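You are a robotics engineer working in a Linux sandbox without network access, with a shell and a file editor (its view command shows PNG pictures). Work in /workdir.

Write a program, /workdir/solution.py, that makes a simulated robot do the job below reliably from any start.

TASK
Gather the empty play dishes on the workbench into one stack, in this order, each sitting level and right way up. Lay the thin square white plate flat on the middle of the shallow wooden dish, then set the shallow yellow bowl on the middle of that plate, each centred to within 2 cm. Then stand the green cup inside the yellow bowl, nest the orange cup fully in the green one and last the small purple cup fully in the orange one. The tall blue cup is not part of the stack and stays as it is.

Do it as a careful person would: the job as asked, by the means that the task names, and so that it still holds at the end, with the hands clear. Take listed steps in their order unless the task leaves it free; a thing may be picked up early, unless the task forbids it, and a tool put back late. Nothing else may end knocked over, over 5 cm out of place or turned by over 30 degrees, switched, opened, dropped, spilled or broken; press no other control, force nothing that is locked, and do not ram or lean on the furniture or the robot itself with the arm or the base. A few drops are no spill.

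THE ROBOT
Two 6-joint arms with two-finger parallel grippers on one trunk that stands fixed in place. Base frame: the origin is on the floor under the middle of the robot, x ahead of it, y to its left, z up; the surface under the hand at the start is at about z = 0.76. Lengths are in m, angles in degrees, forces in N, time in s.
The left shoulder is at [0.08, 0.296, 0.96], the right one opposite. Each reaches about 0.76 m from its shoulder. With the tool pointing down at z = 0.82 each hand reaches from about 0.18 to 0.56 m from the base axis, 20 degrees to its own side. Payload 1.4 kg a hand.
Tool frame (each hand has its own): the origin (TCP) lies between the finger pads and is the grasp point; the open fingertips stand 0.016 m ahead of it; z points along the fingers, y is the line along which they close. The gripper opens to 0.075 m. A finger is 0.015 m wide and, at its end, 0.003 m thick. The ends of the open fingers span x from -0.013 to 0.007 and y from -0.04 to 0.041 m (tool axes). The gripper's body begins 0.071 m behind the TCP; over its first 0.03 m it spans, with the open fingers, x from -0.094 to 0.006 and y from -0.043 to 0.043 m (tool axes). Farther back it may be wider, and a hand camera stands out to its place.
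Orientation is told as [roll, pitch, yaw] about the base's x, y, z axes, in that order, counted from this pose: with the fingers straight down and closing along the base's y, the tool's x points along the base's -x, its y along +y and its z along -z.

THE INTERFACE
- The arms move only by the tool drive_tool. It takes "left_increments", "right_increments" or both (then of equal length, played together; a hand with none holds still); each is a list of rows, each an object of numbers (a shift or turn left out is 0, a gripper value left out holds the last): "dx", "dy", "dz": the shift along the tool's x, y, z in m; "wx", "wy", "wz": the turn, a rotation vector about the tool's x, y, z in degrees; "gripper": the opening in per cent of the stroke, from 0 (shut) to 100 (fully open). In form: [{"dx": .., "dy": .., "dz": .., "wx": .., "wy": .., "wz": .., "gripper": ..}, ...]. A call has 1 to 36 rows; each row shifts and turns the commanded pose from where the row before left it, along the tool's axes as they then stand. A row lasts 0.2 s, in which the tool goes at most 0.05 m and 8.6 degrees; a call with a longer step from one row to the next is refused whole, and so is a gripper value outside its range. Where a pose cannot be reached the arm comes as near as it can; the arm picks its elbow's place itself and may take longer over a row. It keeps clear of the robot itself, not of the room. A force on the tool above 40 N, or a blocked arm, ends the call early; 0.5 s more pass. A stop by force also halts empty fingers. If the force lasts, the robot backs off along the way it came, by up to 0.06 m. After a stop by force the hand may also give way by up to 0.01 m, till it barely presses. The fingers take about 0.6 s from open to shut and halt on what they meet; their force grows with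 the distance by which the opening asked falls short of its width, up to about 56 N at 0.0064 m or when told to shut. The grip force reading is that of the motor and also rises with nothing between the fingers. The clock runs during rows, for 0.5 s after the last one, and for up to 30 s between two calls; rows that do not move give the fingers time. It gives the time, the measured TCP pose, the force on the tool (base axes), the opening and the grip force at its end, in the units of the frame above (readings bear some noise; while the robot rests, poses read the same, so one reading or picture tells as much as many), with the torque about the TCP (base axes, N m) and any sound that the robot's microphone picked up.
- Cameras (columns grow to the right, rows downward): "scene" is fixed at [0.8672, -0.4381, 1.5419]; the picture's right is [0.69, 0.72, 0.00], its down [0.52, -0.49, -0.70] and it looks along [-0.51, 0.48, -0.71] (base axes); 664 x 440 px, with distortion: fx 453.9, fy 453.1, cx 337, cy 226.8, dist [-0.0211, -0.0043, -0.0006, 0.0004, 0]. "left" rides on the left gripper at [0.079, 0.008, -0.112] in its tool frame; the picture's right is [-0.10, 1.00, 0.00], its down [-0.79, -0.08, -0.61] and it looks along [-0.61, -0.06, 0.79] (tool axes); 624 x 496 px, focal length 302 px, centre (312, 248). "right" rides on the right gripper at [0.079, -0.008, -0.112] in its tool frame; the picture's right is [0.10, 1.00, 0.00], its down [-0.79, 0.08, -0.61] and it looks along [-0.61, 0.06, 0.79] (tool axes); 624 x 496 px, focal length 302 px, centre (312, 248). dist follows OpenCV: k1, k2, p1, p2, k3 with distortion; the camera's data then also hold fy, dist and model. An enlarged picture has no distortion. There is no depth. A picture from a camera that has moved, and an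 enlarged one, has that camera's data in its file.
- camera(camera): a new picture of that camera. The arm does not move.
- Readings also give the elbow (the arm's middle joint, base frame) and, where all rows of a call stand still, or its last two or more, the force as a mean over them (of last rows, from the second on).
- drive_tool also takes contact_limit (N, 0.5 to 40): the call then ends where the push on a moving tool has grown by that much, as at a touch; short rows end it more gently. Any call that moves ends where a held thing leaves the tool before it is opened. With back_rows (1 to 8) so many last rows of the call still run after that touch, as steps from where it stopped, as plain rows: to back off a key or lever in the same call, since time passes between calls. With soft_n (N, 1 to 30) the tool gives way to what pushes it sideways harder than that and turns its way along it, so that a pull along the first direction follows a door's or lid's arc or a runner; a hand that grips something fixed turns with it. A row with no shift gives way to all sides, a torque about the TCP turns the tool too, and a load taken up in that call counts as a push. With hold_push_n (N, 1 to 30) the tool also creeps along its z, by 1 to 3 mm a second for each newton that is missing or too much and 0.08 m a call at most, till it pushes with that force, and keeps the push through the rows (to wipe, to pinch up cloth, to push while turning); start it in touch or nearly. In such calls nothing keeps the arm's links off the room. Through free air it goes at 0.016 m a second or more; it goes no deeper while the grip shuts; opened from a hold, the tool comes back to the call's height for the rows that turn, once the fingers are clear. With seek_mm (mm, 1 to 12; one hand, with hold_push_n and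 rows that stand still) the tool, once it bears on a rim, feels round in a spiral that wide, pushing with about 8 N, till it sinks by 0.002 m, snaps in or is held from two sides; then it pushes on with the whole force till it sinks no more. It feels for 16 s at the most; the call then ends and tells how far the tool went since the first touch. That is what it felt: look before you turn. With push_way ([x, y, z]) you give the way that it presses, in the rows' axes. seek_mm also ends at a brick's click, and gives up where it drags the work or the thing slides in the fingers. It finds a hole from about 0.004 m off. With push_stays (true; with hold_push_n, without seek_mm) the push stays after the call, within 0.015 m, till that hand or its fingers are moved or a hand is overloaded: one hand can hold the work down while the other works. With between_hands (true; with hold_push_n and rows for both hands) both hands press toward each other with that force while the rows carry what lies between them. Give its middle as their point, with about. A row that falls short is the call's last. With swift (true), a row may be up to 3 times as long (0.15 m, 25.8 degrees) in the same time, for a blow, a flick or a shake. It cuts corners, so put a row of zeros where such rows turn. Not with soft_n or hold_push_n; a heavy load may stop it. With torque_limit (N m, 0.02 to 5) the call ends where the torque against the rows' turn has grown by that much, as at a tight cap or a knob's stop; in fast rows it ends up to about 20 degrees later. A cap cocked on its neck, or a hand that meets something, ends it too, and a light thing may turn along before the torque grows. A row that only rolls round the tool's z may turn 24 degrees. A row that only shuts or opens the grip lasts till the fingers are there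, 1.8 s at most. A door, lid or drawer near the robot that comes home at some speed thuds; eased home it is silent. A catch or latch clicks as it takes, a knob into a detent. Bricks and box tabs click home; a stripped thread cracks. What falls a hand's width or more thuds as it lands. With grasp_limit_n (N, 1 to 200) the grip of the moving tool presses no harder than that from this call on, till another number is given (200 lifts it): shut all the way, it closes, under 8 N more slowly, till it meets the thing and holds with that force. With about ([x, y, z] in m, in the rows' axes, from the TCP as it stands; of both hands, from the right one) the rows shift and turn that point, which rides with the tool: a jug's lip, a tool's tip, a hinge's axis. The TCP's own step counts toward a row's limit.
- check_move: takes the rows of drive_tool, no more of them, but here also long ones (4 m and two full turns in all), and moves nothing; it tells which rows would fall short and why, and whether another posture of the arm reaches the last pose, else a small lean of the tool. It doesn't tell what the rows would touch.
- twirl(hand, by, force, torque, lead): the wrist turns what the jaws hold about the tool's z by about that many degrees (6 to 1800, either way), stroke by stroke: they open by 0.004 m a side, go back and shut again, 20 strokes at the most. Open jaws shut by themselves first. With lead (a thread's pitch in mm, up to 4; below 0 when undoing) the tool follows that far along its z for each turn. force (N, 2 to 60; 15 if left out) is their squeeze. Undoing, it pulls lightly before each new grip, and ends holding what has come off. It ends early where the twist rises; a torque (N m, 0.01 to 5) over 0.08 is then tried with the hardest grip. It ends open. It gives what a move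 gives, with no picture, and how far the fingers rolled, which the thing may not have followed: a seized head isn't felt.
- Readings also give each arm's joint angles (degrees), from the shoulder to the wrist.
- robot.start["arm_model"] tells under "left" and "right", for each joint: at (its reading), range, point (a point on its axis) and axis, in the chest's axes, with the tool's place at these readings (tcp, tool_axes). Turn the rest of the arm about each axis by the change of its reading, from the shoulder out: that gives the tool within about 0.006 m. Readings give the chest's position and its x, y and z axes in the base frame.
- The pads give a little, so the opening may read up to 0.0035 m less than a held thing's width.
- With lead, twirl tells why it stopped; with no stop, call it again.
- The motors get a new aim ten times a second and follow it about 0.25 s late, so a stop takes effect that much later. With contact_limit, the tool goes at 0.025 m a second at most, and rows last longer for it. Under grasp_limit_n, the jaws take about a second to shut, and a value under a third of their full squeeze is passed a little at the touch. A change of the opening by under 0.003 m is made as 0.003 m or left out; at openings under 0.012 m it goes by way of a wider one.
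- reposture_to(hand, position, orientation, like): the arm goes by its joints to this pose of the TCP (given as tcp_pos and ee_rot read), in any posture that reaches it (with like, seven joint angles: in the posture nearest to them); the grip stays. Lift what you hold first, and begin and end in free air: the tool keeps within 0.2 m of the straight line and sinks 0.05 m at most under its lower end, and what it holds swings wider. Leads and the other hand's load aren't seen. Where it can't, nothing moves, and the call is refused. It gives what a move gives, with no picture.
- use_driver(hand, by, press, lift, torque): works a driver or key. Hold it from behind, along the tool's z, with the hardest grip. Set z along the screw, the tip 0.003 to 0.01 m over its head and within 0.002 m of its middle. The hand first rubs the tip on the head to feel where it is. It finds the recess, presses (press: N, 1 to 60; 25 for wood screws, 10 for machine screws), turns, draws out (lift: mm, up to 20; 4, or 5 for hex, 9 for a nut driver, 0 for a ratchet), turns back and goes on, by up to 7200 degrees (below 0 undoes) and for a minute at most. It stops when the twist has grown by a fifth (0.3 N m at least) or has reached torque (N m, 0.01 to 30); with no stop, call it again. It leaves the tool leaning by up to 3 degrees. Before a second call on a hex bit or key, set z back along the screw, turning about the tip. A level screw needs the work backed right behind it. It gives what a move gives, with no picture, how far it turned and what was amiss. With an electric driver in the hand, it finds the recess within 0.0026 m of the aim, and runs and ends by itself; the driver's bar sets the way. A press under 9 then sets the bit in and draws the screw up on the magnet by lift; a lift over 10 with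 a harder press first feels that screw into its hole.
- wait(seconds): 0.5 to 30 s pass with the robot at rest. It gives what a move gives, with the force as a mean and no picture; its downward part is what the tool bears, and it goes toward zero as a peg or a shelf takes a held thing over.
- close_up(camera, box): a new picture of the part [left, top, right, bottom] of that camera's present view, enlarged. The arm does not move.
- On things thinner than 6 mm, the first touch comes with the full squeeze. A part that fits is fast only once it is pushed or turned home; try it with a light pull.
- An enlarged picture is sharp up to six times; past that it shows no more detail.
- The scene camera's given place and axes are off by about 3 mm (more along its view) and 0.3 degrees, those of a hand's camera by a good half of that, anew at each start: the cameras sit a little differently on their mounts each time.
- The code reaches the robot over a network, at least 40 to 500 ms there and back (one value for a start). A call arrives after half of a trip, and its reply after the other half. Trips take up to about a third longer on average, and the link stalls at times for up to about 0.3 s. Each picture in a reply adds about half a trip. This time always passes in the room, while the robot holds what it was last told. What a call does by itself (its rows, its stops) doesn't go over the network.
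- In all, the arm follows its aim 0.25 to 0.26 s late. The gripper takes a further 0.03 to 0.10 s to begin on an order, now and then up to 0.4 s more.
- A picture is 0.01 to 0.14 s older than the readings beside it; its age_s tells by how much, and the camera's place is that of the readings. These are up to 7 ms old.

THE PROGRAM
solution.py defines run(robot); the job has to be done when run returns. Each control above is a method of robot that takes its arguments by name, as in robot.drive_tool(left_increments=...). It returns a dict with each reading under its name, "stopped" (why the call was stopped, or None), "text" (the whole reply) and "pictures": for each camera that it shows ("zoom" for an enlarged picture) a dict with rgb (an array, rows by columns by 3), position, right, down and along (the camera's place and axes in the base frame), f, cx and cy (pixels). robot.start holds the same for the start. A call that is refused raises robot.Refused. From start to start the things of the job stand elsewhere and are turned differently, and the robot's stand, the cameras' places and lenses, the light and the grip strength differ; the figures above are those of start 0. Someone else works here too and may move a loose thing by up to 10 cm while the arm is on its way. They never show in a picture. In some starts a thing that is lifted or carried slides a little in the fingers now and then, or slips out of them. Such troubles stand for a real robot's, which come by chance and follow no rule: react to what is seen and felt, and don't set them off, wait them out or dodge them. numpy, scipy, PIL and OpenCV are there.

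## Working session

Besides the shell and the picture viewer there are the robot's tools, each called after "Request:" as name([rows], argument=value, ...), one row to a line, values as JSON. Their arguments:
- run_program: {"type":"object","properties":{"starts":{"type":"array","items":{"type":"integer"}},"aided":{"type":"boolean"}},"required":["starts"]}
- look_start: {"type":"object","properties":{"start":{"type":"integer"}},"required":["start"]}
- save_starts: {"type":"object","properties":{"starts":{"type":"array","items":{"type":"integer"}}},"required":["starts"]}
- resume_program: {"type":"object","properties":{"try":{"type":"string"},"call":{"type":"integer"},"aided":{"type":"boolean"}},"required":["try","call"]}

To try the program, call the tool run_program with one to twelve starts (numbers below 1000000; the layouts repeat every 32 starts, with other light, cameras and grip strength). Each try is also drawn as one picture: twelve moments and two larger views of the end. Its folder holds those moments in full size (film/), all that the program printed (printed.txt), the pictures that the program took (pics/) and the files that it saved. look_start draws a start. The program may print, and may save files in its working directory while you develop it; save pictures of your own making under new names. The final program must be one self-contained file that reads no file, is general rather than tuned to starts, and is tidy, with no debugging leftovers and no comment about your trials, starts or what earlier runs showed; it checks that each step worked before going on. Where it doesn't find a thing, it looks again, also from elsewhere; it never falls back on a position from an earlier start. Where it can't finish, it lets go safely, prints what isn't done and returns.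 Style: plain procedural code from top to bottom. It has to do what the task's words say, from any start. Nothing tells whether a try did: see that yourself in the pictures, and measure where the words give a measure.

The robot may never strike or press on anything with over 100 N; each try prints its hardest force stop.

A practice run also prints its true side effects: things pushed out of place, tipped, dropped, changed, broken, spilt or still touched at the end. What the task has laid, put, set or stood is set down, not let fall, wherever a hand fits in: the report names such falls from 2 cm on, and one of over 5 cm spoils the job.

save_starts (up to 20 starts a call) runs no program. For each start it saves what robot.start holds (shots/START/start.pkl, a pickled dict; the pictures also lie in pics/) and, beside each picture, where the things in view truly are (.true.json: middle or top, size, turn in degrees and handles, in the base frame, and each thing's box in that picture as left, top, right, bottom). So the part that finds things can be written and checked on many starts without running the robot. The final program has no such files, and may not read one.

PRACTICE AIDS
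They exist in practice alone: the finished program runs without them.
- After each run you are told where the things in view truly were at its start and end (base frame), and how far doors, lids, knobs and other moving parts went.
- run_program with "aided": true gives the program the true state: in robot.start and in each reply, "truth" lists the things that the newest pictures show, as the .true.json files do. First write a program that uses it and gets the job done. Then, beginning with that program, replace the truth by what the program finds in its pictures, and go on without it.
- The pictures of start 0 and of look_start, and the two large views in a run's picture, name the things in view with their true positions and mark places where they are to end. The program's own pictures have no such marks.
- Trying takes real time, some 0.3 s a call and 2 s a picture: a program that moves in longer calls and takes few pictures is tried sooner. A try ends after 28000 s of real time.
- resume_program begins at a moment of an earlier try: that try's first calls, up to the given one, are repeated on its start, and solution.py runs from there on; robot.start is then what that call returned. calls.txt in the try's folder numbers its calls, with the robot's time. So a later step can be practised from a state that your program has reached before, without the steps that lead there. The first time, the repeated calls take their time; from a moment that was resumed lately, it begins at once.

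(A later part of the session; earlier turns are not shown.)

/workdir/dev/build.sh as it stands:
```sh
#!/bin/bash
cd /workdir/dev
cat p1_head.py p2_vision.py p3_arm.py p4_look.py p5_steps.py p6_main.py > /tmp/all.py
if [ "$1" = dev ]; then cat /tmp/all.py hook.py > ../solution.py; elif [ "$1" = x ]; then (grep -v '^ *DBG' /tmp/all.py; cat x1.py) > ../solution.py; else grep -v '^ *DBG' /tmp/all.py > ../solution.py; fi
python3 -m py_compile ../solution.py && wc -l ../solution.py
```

```bash
cd /workdir; cp solution.py /tmp/final_055.py; dev/build.sh dev; cat dev/p3_arm.py
```

```text
1639 ../solution.py


# ---------------------------------------------------------------- the arms

def joints_for(hand, p, R):
    """Joint angles for one or many tool poses; the arm comes out straight where it is too short."""
    x, z = R[..., 0], R[..., 2]
    wrist = p - HAND_OFFSET * x - HAND * z - SHOULDERS[hand]
    swing = np.arctan2(wrist[..., 1], wrist[..., 0])
    out = np.stack([np.cos(swing), np.sin(swing), 0 * swing], -1)
    pitch = np.arctan2(-(z * out).sum(-1), -z[..., 2]) + np.pi
    far = (wrist * out).sum(-1) - SHOULDER - WRIST * np.sin(pitch)
    high = wrist[..., 2] - WRIST * np.cos(pitch)
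    cosine = (far ** 2 + high ** 2 - UPPER_ARM ** 2 - FOREARM ** 2) / (2 * UPPER_ARM * FOREARM)
    bend = np.arccos(np.clip(cosine, -1, np.cos(np.radians(LOWEST[2] - ELBOW_OFFSET))))
    lift = np.arctan2(far, high) - np.arctan2(FOREARM * np.sin(bend), UPPER_ARM + FOREARM * np.cos(bend))
    elbow = bend + np.radians(ELBOW_OFFSET)
    sway = np.arcsin(np.clip((z * np.cross(UP, out)).sum(-1), -1, 1))
    unrolled = np.cos(pitch)[..., None] * out - np.sin(pitch)[..., None] * UP
    roll = np.arctan2((np.cross(unrolled, x) * z).sum(-1), (unrolled * x).sum(-1))
    return np.degrees(np.stack([swing, lift, elbow, pitch - lift - elbow, sway, roll], -1))


def arm_at(hand, joints):
    """The tool's pose at these joint angles, and the places of shoulder, elbow and the two wrist joints."""
    swing, lift, elbow, flex, sway, roll = np.moveaxis(np.radians(joints)[..., None], -2, 0)
    out = np.concatenate([np.cos(swing), np.sin(swing), 0 * swing], -1)

    def way(angle):
        return np.sin(angle) * out + np.cos(angle) * UP

    pitch = lift + elbow + flex
    links = np.cumsum([SHOULDERS[hand] + SHOULDER * out, UPPER_ARM * way(lift),
                       FOREARM * way(lift + elbow - np.radians(ELBOW_OFFSET)), WRIST * way(pitch)], 0)
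    z = np.cos(sway) * way(pitch) + np.sin(sway) * np.cross(UP, out)
    x = np.cos(roll) * way(pitch + np.pi / 2) + np.sin(roll) * np.cross(z, way(pitch + np.pi / 2))
    return (links[3] + HAND_OFFSET * x + HAND * z, np.stack([x, np.cross(z, x), z], -1)), links


def arm_balls(hand, p, R, opening):
    """Centres and radii of balls that fill the fingers, the hand with its camera and the forearm."""
    finger = [(0.001, 0.0015, 0.011, 0.006), (-0.002, 0.0025, 0.0, 0.009), (-0.008, 0.004, -0.015, 0.014),
              (-0.004, 0.008, -0.035, 0.012), (-0.028, 0.008, -0.035, 0.012), (-0.005, 0.011, -0.058, 0.014),
              (-0.035, 0.011, -0.058, 0.014), (-0.06, 0.011, -0.06, 0.014), (-0.082, 0.011, -0.068, 0.014)]
    balls = [(x, side * (opening / 2 + y), z, r) for side in (1, -1) for x, y, z, r in finger]
    balls += [(x, y, -0.09, 0.021) for x in (-0.075, -0.044, -0.013) for y in (-0.027, 0.027)]
    balls += [(-0.044, 0, -0.125, 0.036), (-0.044, 0, -0.166, 0.045),
              (0.01, 0, -0.125, 0.015), (0.045, 0, -0.125, 0.015), (0.085, 0, -0.12, 0.025)]
    balls = np.array(balls)
    _, elbow, wrist, _ = arm_at(hand, joints_for(hand, p, R))[1]
    forearm = [wrist + t * (elbow - wrist) for t in (0, 0.2, 0.4, 0.6, 0.8, 1)]
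    centres = [p[..., None, :] + np.einsum("...ij,nj->...ni", R, balls[:, :3]), np.stack(forearm, -2)]
    return np.concatenate(centres, -2), np.r_[balls[:, 3], [0.045] * len(forearm)]


def arm_shape(hand, pose, opening):
    """Centres and radii of balls that cover a whole arm, the fingers' first."""
    centres, radii = arm_balls(hand, *pose, opening)
    shoulder, elbow, wrist, _ = arm_at(hand, joints_for(hand, *pose))[1]
    return np.vstack([centres, np.linspace(shoulder, elbow, 6), wrist]), np.r_[radii, [0.045] * 6, 0.065]


def screened(job, hand, pose, points):
    """How many of these points an arm at this pose would hide from the scene camera."""
    centres, radii = arm_shape(hand, pose, 0.0)
    rays, offsets = unit(job.eye - points)[:, None], centres[None] - points[:, None]
    close = np.linalg.norm(np.cross(offsets, rays), axis=2) < radii + 0.005
    return (close & ((offsets * rays).sum(2) > 0)).any(1).sum()


def gaps(job, centres, radii, ignore=()):
    """The least distance of these balls from the bench, the robot's stand, the box and the pieces."""
    solids = [(kind in ROUND, pose, corners(kind).max(0)) for kind, pose in job.things.items() if kind not in ignore]
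    solids += [(False, upright(0.03, 0, BENCH), np.array([0.11, 0.445, 0.085]))]
    solids += [(True, upright(x, y, BENCH), np.array([0.05, 0.05, 0.23])) for x, y, _ in SHOULDERS.values()]
    solids += [(False, *job.box)] if job.box else []
    nearest = centres[..., 2] - BENCH + 0.005
    for is_round, (p, R), size in solids:
        local = (centres - p) @ R
        if is_round:
            aside = np.maximum(np.linalg.norm(local[..., :2], axis=-1) - size[0], 0)
        else:
            aside = np.linalg.norm(np.maximum(abs(local[..., :2]) - size[:2], 0), axis=-1)
        nearest = np.minimum(nearest, np.hypot(aside, np.maximum(abs(local[..., 2] - size[2] / 2) - size[2] / 2, 0)))
    return (nearest - radii).min(-1)


def leeway(job, hand, pose):
    """How far each joint is from its stops at a tool pose: 0 at a stop, 1 or more at ease."""
    joints = joints_for(hand, *as_read(job, hand, pose))
    return np.minimum(joints - LOWEST, HIGHEST - joints) / [20, 20, 60, 24, 20, 25]


def effort(job, hand, pose, opening, ignore=()):
    """How awkward tool poses are: 0 for easy ones, 1000 or more for those that won't do.
    Ways of holding the hand that were already tried on the present piece count against them."""
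    room = leeway(job, hand, pose)
    gap = gaps(job, *arm_balls(hand, *pose, opening), ignore)
    strain = (np.clip(1 - room, 0, 1) ** 2 * [3, 3, 11, 6, 4, 3]).sum(-1) + 4 * np.clip(1 - gap / 0.035, 0, 1) ** 2
    strain += sum(np.exp(5 * ((pose[1] * R).sum((-1, -2)) - 3)) for R in job.tried[job.kind])
    return strain + 1000 * ((room < 0.12).any(-1) | (gap < 0.006))


def read_pose(job, hand):
    turned = Rotation.from_euler("xyz", job.now[hand + "_ee_rot"], degrees=True)
    return np.array(job.now[hand + "_tcp_pos"], float), turned.as_matrix() @ DOWN


def tool(job, hand):
    """The tool's pose: its reading, corrected by the error that the cameras last showed."""
    (p, R), (shift, lean) = read_pose(job, hand), job.error[hand]
    return p + shift, lean @ R


def as_read(job, hand, pose):
    """What the readings show when the tool truly is at this pose."""
    shift, lean = job.error[hand]
    return pose[0] - shift, lean.T @ pose[1]


def correct(job, hand, true_pose):
    p, R = read_pose(job, hand)
    job.error[hand] = true_pose[0] - p, true_pose[1] @ R.T


def send(job, hand, rows, **options):
    job.active = hand
    try:
        reply = job.robot.drive_tool(**{hand + "_increments": rows}, **options)
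    except job.robot.Refused as refusal:
        raise Trouble(f"a move of the {hand} arm was refused: {refusal}") from refusal
    job.now.update(reply)
    if reply["stopped"]:
        raise Trouble(f"the {hand} arm was stopped: {reply['stopped']}")


def drive(job, hand, poses, step, opening=None):
    """Move the tool through the poses in straight lines, by at most step in a row.  Friction leaves
    each joint behind its aim, so the aims lead the way by that much."""
    p, R = read_pose(job, hand)
    resting = joints_for(hand, p, R)
    aims = [resting + job.lead[hand]]
    for pose in poses:
        goal, facing = as_read(job, hand, pose)
        twist = rotvec_of(R.T @ facing)
        count = int(max(np.linalg.norm(goal - p) / step, np.linalg.norm(twist) / min(5 * step, 0.1))) + 1
        for t in np.arange(1, count + 1) / count:
            joints = joints_for(hand, p + t * (goal - p), R @ turn(t * twist))
            moving = abs(joints - resting) > 0.1
            job.lead[hand] = np.where(moving, FRICTION * np.sign(joints - resting), job.lead[hand])
            resting = np.where(moving, joints, resting)
            aims.append(joints + job.lead[hand])
        p, R = goal, facing
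    way = list(zip(*arm_at(hand, np.array(aims))[0]))
    rows = []
    for before, after in zip(way, way[1:]):
        move, turned = compose(inverse(before), after)
        values = np.r_[move, np.degrees(rotvec_of(turned))].tolist()
        rows.append(dict(zip(("dx", "dy", "dz", "wx", "wy", "wz"), values)))
    if opening is not None:
        rows[0]["gripper"] = 100 * opening / STROKE
    for first in range(0, len(rows), 35):
        last = min(first + 35, len(rows))
        send(job, hand, rows[first:last] + [{"dx": 0.0}])
        if np.linalg.norm(read_pose(job, hand)[0] - way[last][0]) > 0.04:
            raise Trouble(f"the {hand} arm cannot follow its way")


def reach(job, hand, pose, step=0.008, within=0.0015):
    """Go straight to a pose and make up for what the soft joints leave short."""
    if leeway(job, hand, pose).min() < 0.04:
        raise Trouble(f"the {hand} arm would come to its limits")
    for _ in range(5):
        p, R = tool(job, hand)
        if np.linalg.norm(p - pose[0]) < within and degrees_between(R, pose[1]) < 1.5:
            return
        drive(job, hand, [pose], step)
    if np.linalg.norm(tool(job, hand)[0] - pose[0]) > max(0.006, within):
        raise Trouble(f"the {hand} arm falls short of its aim")


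def touch_down(job, hand):
    """Sink until the soft arm, held up by what it carries, lags by more than friction accounts for."""
    height = tool(job, hand)[0][2]
    for _ in range(8):
        drive(job, hand, [shifted(tool(job, hand), -0.005 * UP)], 0.003)
        height -= 0.005
        pose = tool(job, hand)
        lag = pose[0][2] - height
        if lag > 0.0075:
            job.lead[hand] = job.lead[hand] + joints_for(hand, *shifted(pose, -lag * UP)) - joints_for(hand, *pose)
            return
    raise Trouble(f"the {hand} hand feels nothing under its load")


def grip(job, hand, *openings, force=200):
    rows = [{"gripper": 100 * opening / STROKE} for opening in openings]
    send(job, hand, rows + [{"dx": 0.0}], grasp_limit_n=force)


def travel(job, hand, goal, opening=None):
    """Go to a pose along an even change of the joints, high enough to clear everything.
    A vessel in the hand stays level on the way."""
    shift, lean = job.error[hand]
    ends = read_pose(job, hand), as_read(job, hand, goal)
    first, last = (np.clip(joints_for(hand, *pose), LOWEST + 2, HIGHEST - 2) for pose in ends)
    count = int(max(abs(last - first).max() / 4, np.linalg.norm(ends[1][0] - ends[0][0]) / 0.015)) + 2
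    p, R = arm_at(hand, np.linspace(first, last, count))[0]
    held = job.held if job.held is not None and job.held.hand == hand else None
    if held and held.kind != "plate":
        R = np.array([levelling(S @ held.pose[1][:, 2], lean.T @ UP) @ S for S in R])
    width = max(job.now[hand + "_opening"], opening or 0)
    clearance = 0.025 if held else 0.045
    ways = []
    for height in np.arange(p[:, 2].min(), 1.05, 0.01).tolist() or [0]:
        joints = joints_for(hand, np.c_[p[:, :2], np.maximum(p[:, 2], height)], R)
        places, facings = arm_at(hand, np.clip(joints, LOWEST + 2, HIGHEST - 2))[0]
        way = places + shift, lean @ facings
        gap = gaps(job, *arm_balls(hand, *way, width))
        if held:
            load = way[0][:, None] + np.einsum("kij,nj->kni", way[1], placed(held.pose, corners(held.kind)))
            gap = np.minimum(gap, gaps(job, load, 0.0))
        ways.append((min(gap.min(), clearance), -height, way))
        if gap.min() >= clearance:
            break
    way = max(ways, key=lambda way: way[:2])[2]
    drive(job, hand, list(zip(*way)) + [goal], 0.018 if held else 0.025, opening)


def park(job, hand):
    """Take an empty hand up and round to its own side, until the scene camera sees the bench past it."""
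    side = np.sign(SHOULDERS[hand][1])
    poses = [arm_at(hand, np.array([side * swing, 0, 85, 70, 0, 0]))[0] for swing in (45, 60, 75, 90, 105)]
    pose = min(poses, key=lambda pose: screened(job, hand, pose, WORKPLACE))
    if np.linalg.norm(tool(job, hand)[0] - pose[0]) > 0.04:
        travel(job, hand, pose)


def stand_by(job):
    """Swing the loaded hand to a place over the bench from which it does not hide the stack."""
    held, hand = job.held, job.held.hand
    joints = joints_for(hand, *shifted(held.taken, 0.06 * UP))
    stack = job.things["dish"][0] + np.vstack([radius * ring(12) for radius in (0.03, 0.07, 0.12)])
    places = []
    for swing in range(-70, 71, 10):
        pose = arm_at(hand, joints + [swing, 0, 0, 0, 0, 0])[0]
        load = compose(pose, held.pose)
        cost = screened(job, hand, pose, stack) + effort(job, hand, pose, 0.0) + abs(swing) / 30
        cost += 100 * (gaps(job, placed(load, corners(held.kind)), 0.0) < 0.025)
        places.append((cost + 100 * (swing != 0) * (load[0][0] < 0.35 or abs(load[0][1]) > 0.45), pose))
    travel(job, hand, min(places, key=lambda place: place[0])[1])


def make_room(job, hand):
    for other in SHOULDERS:
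        if other != hand:
            park(job, other)
```

Request:
run_program(starts=[302,305,310], aided=true)

```text
start 302: the program ran to its end; ended at 64 s after 54 calls; force stops 0; side effects: tile is still touched; picture: runs/056_start302/film.png
truly, at the start (base frame, m): art tile middle [0.212, -0.566, 0.862], turned 45.0 degrees; coin dish middle [0.395, -0.344, 0.766], turned 77.0 degrees; bubble trough middle [0.585, -0.199, 0.781], turned -36.0 degrees; big nesting cup middle [0.492, -0.035, 0.79], turned -26.0 degrees; bubble cup top [0.585, -0.199, 0.764], turned -36.0 degrees; middle nesting cup middle [0.318, -0.198, 0.788], turned 3.0 degrees; nest cup top [0.492, -0.035, 0.764], turned -26.0 degrees; small nesting cup middle [0.401, -0.136, 0.786], turned -73.0 degrees; nest cup top [0.318, -0.198, 0.764], turned 3.0 degrees; plastic cup middle [0.212, -0.566, 0.81], turned 45.0 degrees; cell tester test button middle [0.29, -0.643, 0.789], slid to -0.0 (shut 0.0, open 0.003); rechargeable cell middle [0.214, -0.701, 0.791], turned -135.0 degrees; cell tester contact flap middle [0.347, -0.7, 0.84], turned to -0.0 degrees (shut 0.0, open 115.0); rechargeable cell middle [0.243, -0.731, 0.791], turned -135.0 degrees; cell tester middle [0.318, -0.672, 0.798], turned -135.0 degrees; disc polisher crank middle [0.442, -0.562, 0.822], turned to 0.0 degrees (shut 0.0, open 360.0)
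truly, at the end (base frame, m): art tile middle [0.211, -0.572, 0.926], turned 44.0 degrees; coin dish middle [0.395, -0.344, 0.766], turned 77.0 degrees; bubble trough middle [0.585, -0.199, 0.781], turned -36.0 degrees; big nesting cup middle [0.492, -0.035, 0.79], turned -26.0 degrees; bubble cup top [0.585, -0.199, 0.764], turned -36.0 degrees; middle nesting cup middle [0.318, -0.198, 0.788], turned 3.0 degrees; nest cup top [0.492, -0.035, 0.764], turned -26.0 degrees; small nesting cup middle [0.401, -0.136, 0.786], turned -73.0 degrees; nest cup top [0.318, -0.198, 0.764], turned 3.0 degrees; plastic cup middle [0.212, -0.566, 0.81], turned 45.0 degrees; cell tester test button middle [0.29, -0.643, 0.789], slid to -0.0 (shut 0.0, open 0.003); rechargeable cell middle [0.214, -0.701, 0.791], turned -135.0 degrees; cell tester contact flap middle [0.347, -0.7, 0.84], turned to -0.0 degrees (shut 0.0, open 115.0); cell tester middle [0.318, -0.672, 0.798], turned -135.0 degrees; disc polisher crank middle [0.442, -0.562, 0.822], turned to 0.0 degrees (shut 0.0, open 360.0); rechargeable cell middle [0.243, -0.731, 0.791], turned -135.0 degrees
truly, parts that move: cell tester test button slides from 0 (shut) to 3 (open) mm: -0 at the start, -0 to -0 on the way, -0 at the end; cell tester contact flap turns from 0 (shut) to 115 (open) degrees: -0 at the start, -0 to -0 on the way, -0 at the end; disc polisher crank turns from 0 (shut) to 360 (open) degrees: 0 at the start, 0 to 0 on the way, 0 at the end; disc polisher lid turns from 0 (shut) to 100 (open) degrees: -0 at the start, -0 to -0 on the way, -0 at the end
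35s v12 Trying again: the dish is out of reach.
38s v14 Trying again: the dish is out of reach.
42s v16 Trying again: the dish is out of reach.
45s v18 Trying again: the dish is out of reach.
48s v20 Trying again: the dish is out of reach.
52s v22 Trying again: the dish is out of reach.
55s v24 Trying again: the dish is out of reach.
58s v25 Could not let go: there is no room to set the plate down.
61s v26 Could not let go: there is no room to set the plate down.
64s v27 Could not let go: there is no room to set the plate down.
64s v27 Not done: the plate is not in the stack; the bowl is not in the stack; the green is not in the stack; the orange is not in the stack; the purple is not in the stack.

start 305: the program ran to its end; ended at 198 s after 109 calls; force stops 0; side effects: none; picture: runs/056_start305/film.png
truly, at the start (base frame, m): art tile middle [0.55, -0.25, 0.862], turned 90.0 degrees; coin dish middle [0.528, -0.004, 0.766], turned -160.0 degrees; bubble trough middle [0.539, 0.18, 0.781], turned -177.0 degrees; big nesting cup middle [0.383, 0.143, 0.79], turned -4.0 degrees; bubble cup top [0.539, 0.18, 0.764], turned -177.0 degrees; middle nesting cup middle [0.383, -0.144, 0.788], turned -54.0 degrees; nest cup top [0.383, 0.143, 0.764], turned -4.0 degrees; small nesting cup middle [0.369, -0.021, 0.786], turned -68.0 degrees; nest cup top [0.383, -0.144, 0.764], turned -54.0 degrees; plastic cup middle [0.55, -0.25, 0.81], turned 90.0 degrees
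truly, at the end (base frame, m): art tile middle [0.477, -0.394, 0.762], turned 102.0 degrees; coin dish middle [0.528, -0.004, 0.766], turned -160.0 degrees; bubble trough middle [0.539, 0.18, 0.781], turned -177.0 degrees; big nesting cup middle [0.383, 0.143, 0.79], turned -4.0 degrees; bubble cup top [0.539, 0.18, 0.764], turned -177.0 degrees; middle nesting cup middle [0.383, -0.144, 0.788], turned -54.0 degrees; nest cup top [0.383, 0.143, 0.764], turned -4.0 degrees; small nesting cup middle [0.369, -0.021, 0.786], turned -68.0 degrees; nest cup top [0.383, -0.144, 0.764], turned -54.0 degrees; plastic cup middle [0.55, -0.25, 0.81], turned 90.0 degrees
truly, parts that move: disc polisher lid turns from 0 (shut) to 100 (open) degrees: -0 at the start, -0 to -0 on the way, -0 at the end; disc polisher crank turns from 0 (shut) to 360 (open) degrees: 0 at the start, 0 to 0 on the way, 0 at the end; cell tester contact flap turns from 0 (shut) to 115 (open) degrees: -0 at the start, -0 to -0 on the way, -0 at the end; circuit board contact flap turns from 0 (shut) to 115 (open) degrees: -0 at the start, -0 to -0 on the way, -0 at the end
55s v22 Trying again: the dish is not where it was.
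68s v24 Trying again: the dish is out of reach.
72s v26 Trying again: the dish is out of reach.
92s v36 Trying again: the dish is not where it was.
128s v48 Trying again: the dish is not where it was.
140s v50 Trying again: the dish is out of reach.
149s v52 Trying again: the dish is out of reach.
198s v53 Not done: the plate is not in the stack; the bowl is not in the stack; the green is not in the stack; the orange is not in the stack; the purple is not in the stack.

start 310: the program ran to its end; ended at 325 s after 201 calls; force stops 0; side effects: none; picture: runs/056_start310/film.png
truly, at the start (base frame, m): art tile middle [0.6, -0.25, 0.862], turned 90.0 degrees; coin dish middle [0.567, -0.017, 0.766], turned -55.0 degrees; bubble trough middle [0.601, 0.148, 0.781], turned 3.0 degrees; big nesting cup middle [0.466, 0.285, 0.79], turned -68.0 degrees; bubble cup top [0.601, 0.148, 0.764], turned 3.0 degrees; middle nesting cup middle [0.43, 0.033, 0.788], turned 90.0 degrees; small nesting cup middle [0.499, 0.153, 0.786], turned 173.0 degrees; nest cup top [0.43, 0.033, 0.764], turned 90.0 degrees; plastic cup middle [0.6, -0.25, 0.81], turned 90.0 degrees
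truly, at the end (base frame, m): art tile middle [0.569, -0.008, 0.766], turned 23.0 degrees; coin dish middle [0.567, -0.017, 0.766], turned -56.0 degrees; bubble trough middle [0.572, -0.007, 0.789], turned 6.0 degrees; big nesting cup middle [0.572, -0.006, 0.807], turned -49.0 degrees; bubble cup top [0.572, -0.007, 0.772], turned 6.0 degrees; middle nesting cup middle [0.573, -0.005, 0.809], turned 127.0 degrees; nest cup top [0.572, -0.007, 0.781], turned -49.0 degrees; small nesting cup middle [0.573, -0.004, 0.811], turned -159.0 degrees; nest cup top [0.573, -0.006, 0.784], turned 127.0 degrees
truly, parts that move: cell tester test button slides from 0 (shut) to 3 (open) mm: -0 at the start, -0 to -0 on the way, -0 at the end; circuit board contact flap turns from 0 (shut) to 115 (open) degrees: -0 at the start, -0 to -0 on the way, -0 at the end; cell tester contact flap turns from 0 (shut) to 115 (open) degrees: -0 at the start, -0 to -0 on the way, -0 at the end; disc polisher lid turns from 0 (shut) to 100 (open) degrees: -0 at the start, -0 to -0 on the way, -0 at the end; disc polisher crank turns from 0 (shut) to 360 (open) degrees: 0 at the start, 0 to 0 on the way, 0 at the end; orange bench drawer slides from 0 (shut) to 400 (open) mm: 0 at the start, 0 to 0 on the way, 0 at the end; toy safe number button slides from 0 (shut) to 3 (open) mm: -0 at the start, -0 to -0 on the way, -0 at the end; counting coin bank reset button slides from 0 (shut) to 3 (open) mm: -0 at the start, -0 to -0 on the way, -0 at the end
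325s v62 The stack is complete.
```

```bash
cd /workdir; cat dev/lg.sh dev/lq.sh dev/show.py; ls runs/056_start302 | head -50; cat runs/056_start302/log.txt | cut -c1-230 | head -90
```

```text
#!/bin/bash
# lg.sh run from to  (clock range)
awk -v a=$2 -v b=$3 '$1 ~ /^[0-9]+\.[0-9]$/ {t=$1+0} t>=a && t<=b' /workdir/runs/$1*/log.txt | grep -v 'still_ther\|pick_out' | sed 's/  */ /g; s/\[ /[/g; s/ \]/]/g; s/ gf [0-9.]*//' | cut -c1-175
#!/bin/bash
/workdir/dev/lg.sh "$@" | awk '{k=$1 $2 $3; if (k!=p || $1 !~ /^v/) print; p=k}'
import sys,pickle,glob
for f in ('p1_head','p2_vision'): exec(open(f'/workdir/dev/{f}.py').read())
def rebuild(run,e):
    pic=dict(e['pic']); pic['rgb']=cv2.imread(f"{run}/v{e['n']:03d}.jpg")[...,::-1].copy()
    v=make_view(pic,e['gain']); v['pos']=e['pos']; v['axes']=e['axes']
    v['free']=np.unpackbits(e['free'])[:v['free'].size].reshape(v['free'].shape).astype(np.float32)
    return v
def draw(v,k,pose,img,others=(),col=None):
    try: P,N,W,w,s=outline(v,k,pose,others)
    except Exception: return
    for (x,y),ww in zip(project(v,P),W):
        cv2.circle(img,(int(x*16),int(y*16)),10,col or ((255,0,255) if ww else (0,255,255)),-1,cv2.LINE_AA,4)
def canvas(v,n):
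    img=(np.clip(v['image'],0,1)**0.8*255).astype(np.uint8).copy()
    cs,_=cv2.findContours((v['free']<0.5).astype(np.uint8),cv2.RETR_LIST,cv2.CHAIN_APPROX_SIMPLE); cv2.drawContours(img,cs,-1,(255,60,60),1)
    cv2.putText(img,str(n),(5,25),0,0.8,(255,255,255),2); return img
def save(tiles,name='/tmp/a.png',cols=3):
    H=max(t.shape[0] for t in tiles); W=max(t.shape[1] for t in tiles)
    tiles=[np.pad(t,((0,H-t.shape[0]),(0,W-t.shape[1]),(0,0))) for t in tiles]
    cols=min(cols,len(tiles)); tiles+=[tiles[0]*0]*(-len(tiles)%cols)
    cv2.imwrite(name,np.vstack([np.hstack(tiles[i:i+cols]) for i in range(0,len(tiles),cols)])[...,::-1])
if __name__=='__main__':
    run=glob.glob(f'/workdir/runs/{sys.argv[1]}*')[0]; log=pickle.load(open(run+'/fits.pkl','rb')); tiles=[]
    for n in map(int,sys.argv[2:]):
        es=[e for e in log if e['n']==n]
        if not es:
            img=cv2.imread(f"{run}/v{n:03d}.jpg")[...,::-1].copy(); cv2.putText(img,str(n),(5,25),0,0.8,(255,255,255),2); tiles.append(img); continue
        v=rebuild(run,es[0]); img=canvas(v,n)
        for k in set(e['kind'] for e in es):
            e=max([e for e in es if e['kind']==k],key=lambda e:e['result'][1]); draw(v,k,e['result'][0],img,e['others'])
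        tiles.append(img)
    save(tiles)
calls.txt
film
film.png
fits.pkl
log.txt
pics
printed.txt
solution.py
v001.jpg
v002.jpg
v003.jpg
v004.jpg
v005.jpg
v006.jpg
v007.jpg
v008.jpg
v009.jpg
v010.jpg
v011.jpg
v012.jpg
v013.jpg
v014.jpg
v015.jpg
v016.jpg
v017.jpg
v018.jpg
v019.jpg
v020.jpg
v021.jpg
v022.jpg
v023.jpg
v024.jpg
v025.jpg
v026.jpg
v027.jpg
   4.5 park:travel l rows 19 at [ 285.7  525.2 1068.2] miss [-0.7 -1.2 -0.6] F [ 1.2  0.4 -0.5] open 75.0 gf 0.1 q [45  0 85 70  0  0] 
   8.7 park:travel r rows 18 at [ 287.  -524.3 1069.6] miss [0.6 2.1 0.8] F [-0.1 -1.5  0.3] open 75.0 gf 0.2 q [-45   0  85  70   0   0] 
  v002 pick_out   plate  a 0.94 s 1.00 dp [-3.7 -3.3 -0.6] dr [ 0.2 -0.1  4.4] | true [ 212. -566.  862.] tilt 0 err [ 0.3 12.7 -0.6]
  v003 pick_out   dish   a 0.82 s 1.00 dp [ 1.5 -1.6 -0.8] dr [-0.  -0.3  2. ] | true [ 395. -344.  766.] tilt 0 err [-1.5  8.4 -1.3]
  v001 still_ther plate  a 0.99 s 1.00 dp [ 0.8  1.7 -0. ] dr [-0.   0.  -0.2] | true [ 212. -566.  862.] tilt 0 err [ 1.1 14.4 -0. ]
  v001 still_ther plate  a 0.99 s 1.00 dp [-1.7 -4.5  0.1] dr [-0.   0.   3.4] | true [ 212. -566.  862.] tilt 0 err [ 1.6 15.2  0.1]
  v005 pick_out   bowl   a 0.92 s 1.00 dp [ 2.   1.5 -0.8] dr [-0.1 -0.5 -1.1] | true [ 585. -199.  781.] tilt 0 err [ 0.9  6.5 -1.3]
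  v006 pick_out   green  a 0.93 s 1.00 dp [ 2.2  1.1 -1.3] dr [ 0.3 -0.6 -3.2] | true [492. -35. 790.] tilt 0 err [ 1.8  5.9 -1.3]
  v007 pick_out   orange a 0.91 s 1.00 dp [ 3.7  4.4 -0.9] dr [ 0.  -0.1  2.5] | true [ 318. -198.  788.] tilt 0 err [ 1.7  8.4 -0.9]
  v008 pick_out   purple a 0.84 s 1.00 dp [3.6 2.  1. ] dr [-0.1  0.1 -6.7] | true [ 401. -136.  786.] tilt 0 err [2.6 8.1 1. ]
  19.2 take_plate:travel r rows 25 at [ 214.4 -452.3  976.6] miss [-1.2 -1.1 -1.7] F [-2.6 -2.6  1.2] open 75.0 gf 0.0 q [  2  -2 139  58 -76  14] 
  v009 sight      plate  a 0.98 s 0.87 dp [  4.3 -19.9  -0.1] dr [-0.7 -3.5  1.3] | true [ 212. -566.  862.] tilt 0 err [ 5.3 -5.5 -0.1]
  v009 sight      plate  a 0.98 s 0.84 dp [  4.4 -19.9  -0.1] dr [-0.7 -3.4  1.3] | true [ 212. -566.  862.] tilt 0 err [ 5.3 -5.5 -0.1]
  v009 sight      plate  a 0.98 s 0.71 dp [  4.3 -19.9  -0.1] dr [-0.7 -3.5  1.2] | true [ 212. -566.  862.] tilt 0 err [ 5.3 -5.5 -0.1]
  v009 sight      plate  a 0.97 s 0.87 dp [  4.3 -20.1  -0.2] dr [-1.  -3.4  1.2] | true [ 212. -566.  862.] tilt 0 err [ 5.2 -5.7 -0.2]
  v009 sight      plate  a 0.98 s 0.84 dp [  4.3 -19.9  -0.1] dr [-0.7 -3.4  1.3] | true [ 212. -566.  862.] tilt 0 err [ 5.3 -5.5 -0.1]
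     error right [ 5.4 18.4  1.5] [ 0.7  3.5 -1.3]
  23.4 take_plate:reach r rows 13 at [ 215.  -451.4  890.1] miss [-0.6 -0.2  1.9] F [-0.4  1.3  1.8] open 75.0 gf 0.1 q [ -2   6 159  -1 -76 -13] 
  v010 sight      plate  a 0.80 s 1.00 dp [-1.3 -0.3  4.2] dr [-0.3 -0.2 -0.2] | true [ 212. -566.  862.] tilt 0 err [-0.2 14.1  4.2]
     error right [ 6.6 18.6 -2.3] [ 1.   3.7 -1.1]
  25.1 take_plate:reach r rows 4 at [ 214.8 -471.6  889.9] miss [-0.5 -0.4  1.7] F [0.7 1.1 1.6] open 75.0 gf 0.0 q [ -8   6 164 -26 -74 -33] 
  v011 sight      plate  a 0.83 s 1.00 dp [-1.  -0.6  2.3] dr [ 0.  -0.2 -0.1] | true [ 212. -566.  862.] tilt 0 err [ 0.1 13.8  2.3]
     error right [ 7.5 19.2 -4.6] [ 0.9  3.8 -1. ]
  27.0 take_plate:reach r rows 5 at [ 214.7 -486.5  888. ] miss [-0.3  0.7 -0.3] F [0.5 1.7 1.6] open 75.0 gf 0.0 q [-13   7 167 -41 -70 -45] 
  28.4 take_plate:reach r rows 4 at [ 214.7 -502.2  887.4] miss [-0.1 -1.  -0.9] F [0.4 1.4 1.7] open 75.0 gf 0.1 q [-18  11 167 -53 -67 -53] 
  v012 sight      plate  a 0.94 s 1.00 dp [-0.3  0.3  1.7] dr [-0.2  0.1 -0.3] | true [ 212. -566.  862.] tilt 0 err [ 0.8 14.7  1.7]
     error right [ 7.6 18.8 -6.2] [ 1.1  3.8 -0.8]
  33.2 take_plate:grip r rows 11 at [ 214.8 -502.6  884.1] miss [-0.1 -1.4 -4.2] F [0.9 2.  0.2] open 3.0 gf 55.3 q [-18  12 168 -54 -67 -53] 
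  35.1 take_plate:drive r rows 6 at [ 216.5 -503.5  922.5] miss [ 1.7 -0.9  3.4] F [-0.1 -0.5 -2.9] open 3.0 gf 54.8 q [-18  -4 165 -36 -67 -53] 
Trying again: the dish is out of reach.
  36.3 back_off:grip r rows 3 at [ 216.6 -503.5  922.5] miss [ 1.8 -0.9  3.4] F [ 0.3  0.8 -3.4] open 3.0 gf 55.3 q [-18  -4 165 -36 -67 -53] 
  38.2 stand_by:travel r rows 6 at [ 213.6 -501.9  943.4] miss [-1.2  0.7 -0.7] F [-0.3 -1.2 -3. ] open 3.0 gf 55.0 q [-17 -12 163 -25 -67 -52] 
  v014 still_ther dish   a 0.80 s 1.00 dp [ 0.5  0.5 -0.2] dr [ 0.1 -0.2 -0.2] | true [ 395. -344.  766.] tilt 0 err [-1.1  8.9 -0.7]
  v014 still_ther dish   a 0.80 s 1.00 dp [-0.5 -2.4 -0.1] dr [ 0.1 -0.1  1.7] | true [ 395. -344.  766.] tilt 0 err [-1.   9.  -0.6]
Trying again: the dish is out of reach.
  40.1 back_off:grip r rows 3 at [ 213.7 -501.9  943.5] miss [-1.1  0.7 -0.6] F [-0.3  0.1 -2.9] open 3.0 gf 54.9 q [-17 -12 163 -25 -67 -52] 
  41.6 stand_by:travel r rows 4 at [ 215.  -502.8  944.3] miss [ 0.2 -0.2  0.2] F [-0.2 -0.2 -1.9] open 3.0 gf 55.1 q [-18 -12 163 -25 -67 -52] 
  v016 still_ther dish   a 0.79 s 1.00 dp [ 0.2  0.1 -0.1] dr [ 0.1 -0.  -0. ] | true [ 395. -344.  766.] tilt 0 err [-0.8  9.  -0.6]
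  v016 still_ther dish   a 0.79 s 1.00 dp [-0.7 -0.9 -0.1] dr [ 0.1 -0.   1.7] | true [ 395. -344.  766.] tilt 0 err [-0.8  9.  -0.6]
Trying again: the dish is out of reach.
  43.5 back_off:grip r rows 3 at [ 215.  -502.9  944.4] miss [ 0.2 -0.3  0.3] F [-0.1  0.3 -2.9] open 3.0 gf 55.6 q [-18 -12 163 -25 -67 -53] 
  44.9 stand_by:travel r rows 4 at [ 214.6 -501.7  941.6] miss [-0.2  0.9 -2.5] F [-0.4 -1.3  1. ] open 3.0 gf 55.0 q [-17 -12 163 -24 -67 -52] 
  v018 still_ther dish   a 0.79 s 1.00 dp [-0.1 -0.  -0.1] dr [ 0.1 -0.  -0. ] | true [ 395. -344.  766.] tilt 0 err [-0.9  9.  -0.6]
  v018 still_ther dish   a 0.79 s 1.00 dp [-1.  -1.  -0.1] dr [ 0.2 -0.   1.7] | true [ 395. -344.  766.] tilt 0 err [-0.8  9.  -0.6]
Trying again: the dish is out of reach.
  46.8 back_off:grip r rows 3 at [ 214.6 -501.7  941.6] miss [-0.2  0.9 -2.5] F [-0.6 -0.7  0.7] open 3.0 gf 55.0 q [-17 -12 163 -24 -67 -52] 
  48.3 stand_by:travel r rows 4 at [ 214.4 -502.2  944.4] miss [-0.4  0.4  0.3] F [ 0.2 -1.7 -5.2] open 3.0 gf 54.8 q [-17 -12 163 -26 -67 -54] 
  v020 still_ther dish   a 0.78 s 1.00 dp [-0.1 -0.  -0.1] dr [ 0.1 -0.1 -0. ] | true [ 395. -344.  766.] tilt 0 err [-0.9  9.  -0.6]
  v020 still_ther dish   a 0.79 s 1.00 dp [-1.  -1.  -0.1] dr [ 0.2 -0.   1.7] | true [ 395. -344.  766.] tilt 0 err [-0.9  9.  -0.6]
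Trying again: the dish is out of reach.
  50.2 back_off:grip r rows 3 at [ 214.  -502.3  944.1] miss [-0.8  0.3 -0. ] F [ 0.5  0.  -1.2] open 3.0 gf 55.2 q [-18 -12 163 -26 -67 -53] 
  51.6 stand_by:travel r rows 4 at [ 215.9 -503.4  942.4] miss [ 1.1 -0.8 -1.7] F [-2.8  1.9 -0.1] open 3.0 gf 54.9 q [-18 -11 163 -26 -67 -53] 
  v022 still_ther dish   a 0.79 s 1.00 dp [ 0.   0.  -0.1] dr [ 0.2 -0.   0. ] | true [ 395. -344.  766.] tilt 0 err [-0.8  9.  -0.6]
  v022 still_ther dish   a 0.78 s 1.00 dp [-0.9 -1.  -0.1] dr [ 0.2 -0.   1.7] | true [ 395. -344.  766.] tilt 0 err [-0.8  9.  -0.6]
Trying again: the dish is out of reach.
  53.5 back_off:grip r rows 3 at [ 215.9 -503.4  942.4] miss [ 1.1 -0.8 -1.7] F [-2.3  1.4  0.2] open 3.0 gf 54.6 q [-18 -11 163 -26 -67 -53] 
  55.0 stand_by:travel r rows 4 at [ 217.4 -502.7  949.6] miss [ 2.6 -0.1  5.5] F [ 1.6  0.3 -2.2] open 3.0 gf 54.8 q [-17 -13 162 -25 -67 -53] 
  v024 still_ther dish   a 0.79 s 1.00 dp [-0.  -0.  -0.1] dr [ 0.1 -0.   0. ] | true [ 395. -344.  766.] tilt 0 err [-0.8  9.  -0.6]
  v024 still_ther dish   a 0.79 s 1.00 dp [-1.  -1.  -0.1] dr [ 0.2 -0.   1.7] | true [ 395. -344.  766.] tilt 0 err [-0.8  9.  -0.6]
Trying again: the dish is out of reach.
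  56.9 back_off:grip r rows 3 at [ 217.4 -502.7  949.6] miss [ 2.6 -0.1  5.5] F [ 1.  -1.  -1.2] open 3.0 gf 55.3 q [-17 -13 162 -25 -67 -53] 
  58.3 stand_by:travel r rows 4 at [ 212.3 -502.3  940.1] miss [-2.5  0.3 -4. ] F [-1.4  0.8  2.9] open 3.0 gf 55.1 q [-18 -11 163 -25 -67 -53] 
Could not let go: there is no room to set the plate down.
  59.8 back_off:grip r rows 3 at [ 212.1 -502.3  940. ] miss [-2.7  0.3 -4.1] F [0.7 0.9 2.5] open 3.0 gf 55.4 q [-18 -11 163 -25 -67 -53] 
  61.2 stand_by:travel r rows 4 at [ 216.1 -502.4  946.5] miss [1.3 0.2 2.4] F [-2.2  0.3 -0.5] open 3.0 gf 55.0 q [-17 -13 163 -25 -67 -53] 
Could not let go: there is no room to set the plate down.
  62.7 back_off:grip r rows 3 at [ 215.8 -502.6  946.5] miss [ 1.  -0.   2.4] F [-0.5  0.  -0.5] open 3.0 gf 55.8 q [-17 -13 163 -25 -67 -53] 
  64.1 stand_by:travel r rows 4 at [ 215.4 -501.8  940.4] miss [ 0.6  0.8 -3.7] F [1.1 0.5 0.9] open 3.0 gf 55.0 q [-17 -11 163 -26 -67 -53] 
Could not let go: there is no room to set the plate down.
Not done: the plate is not in the stack; the bowl is not in the stack; the green is not in the stack; the orange is not in the stack; the purple is not in the stack.
```

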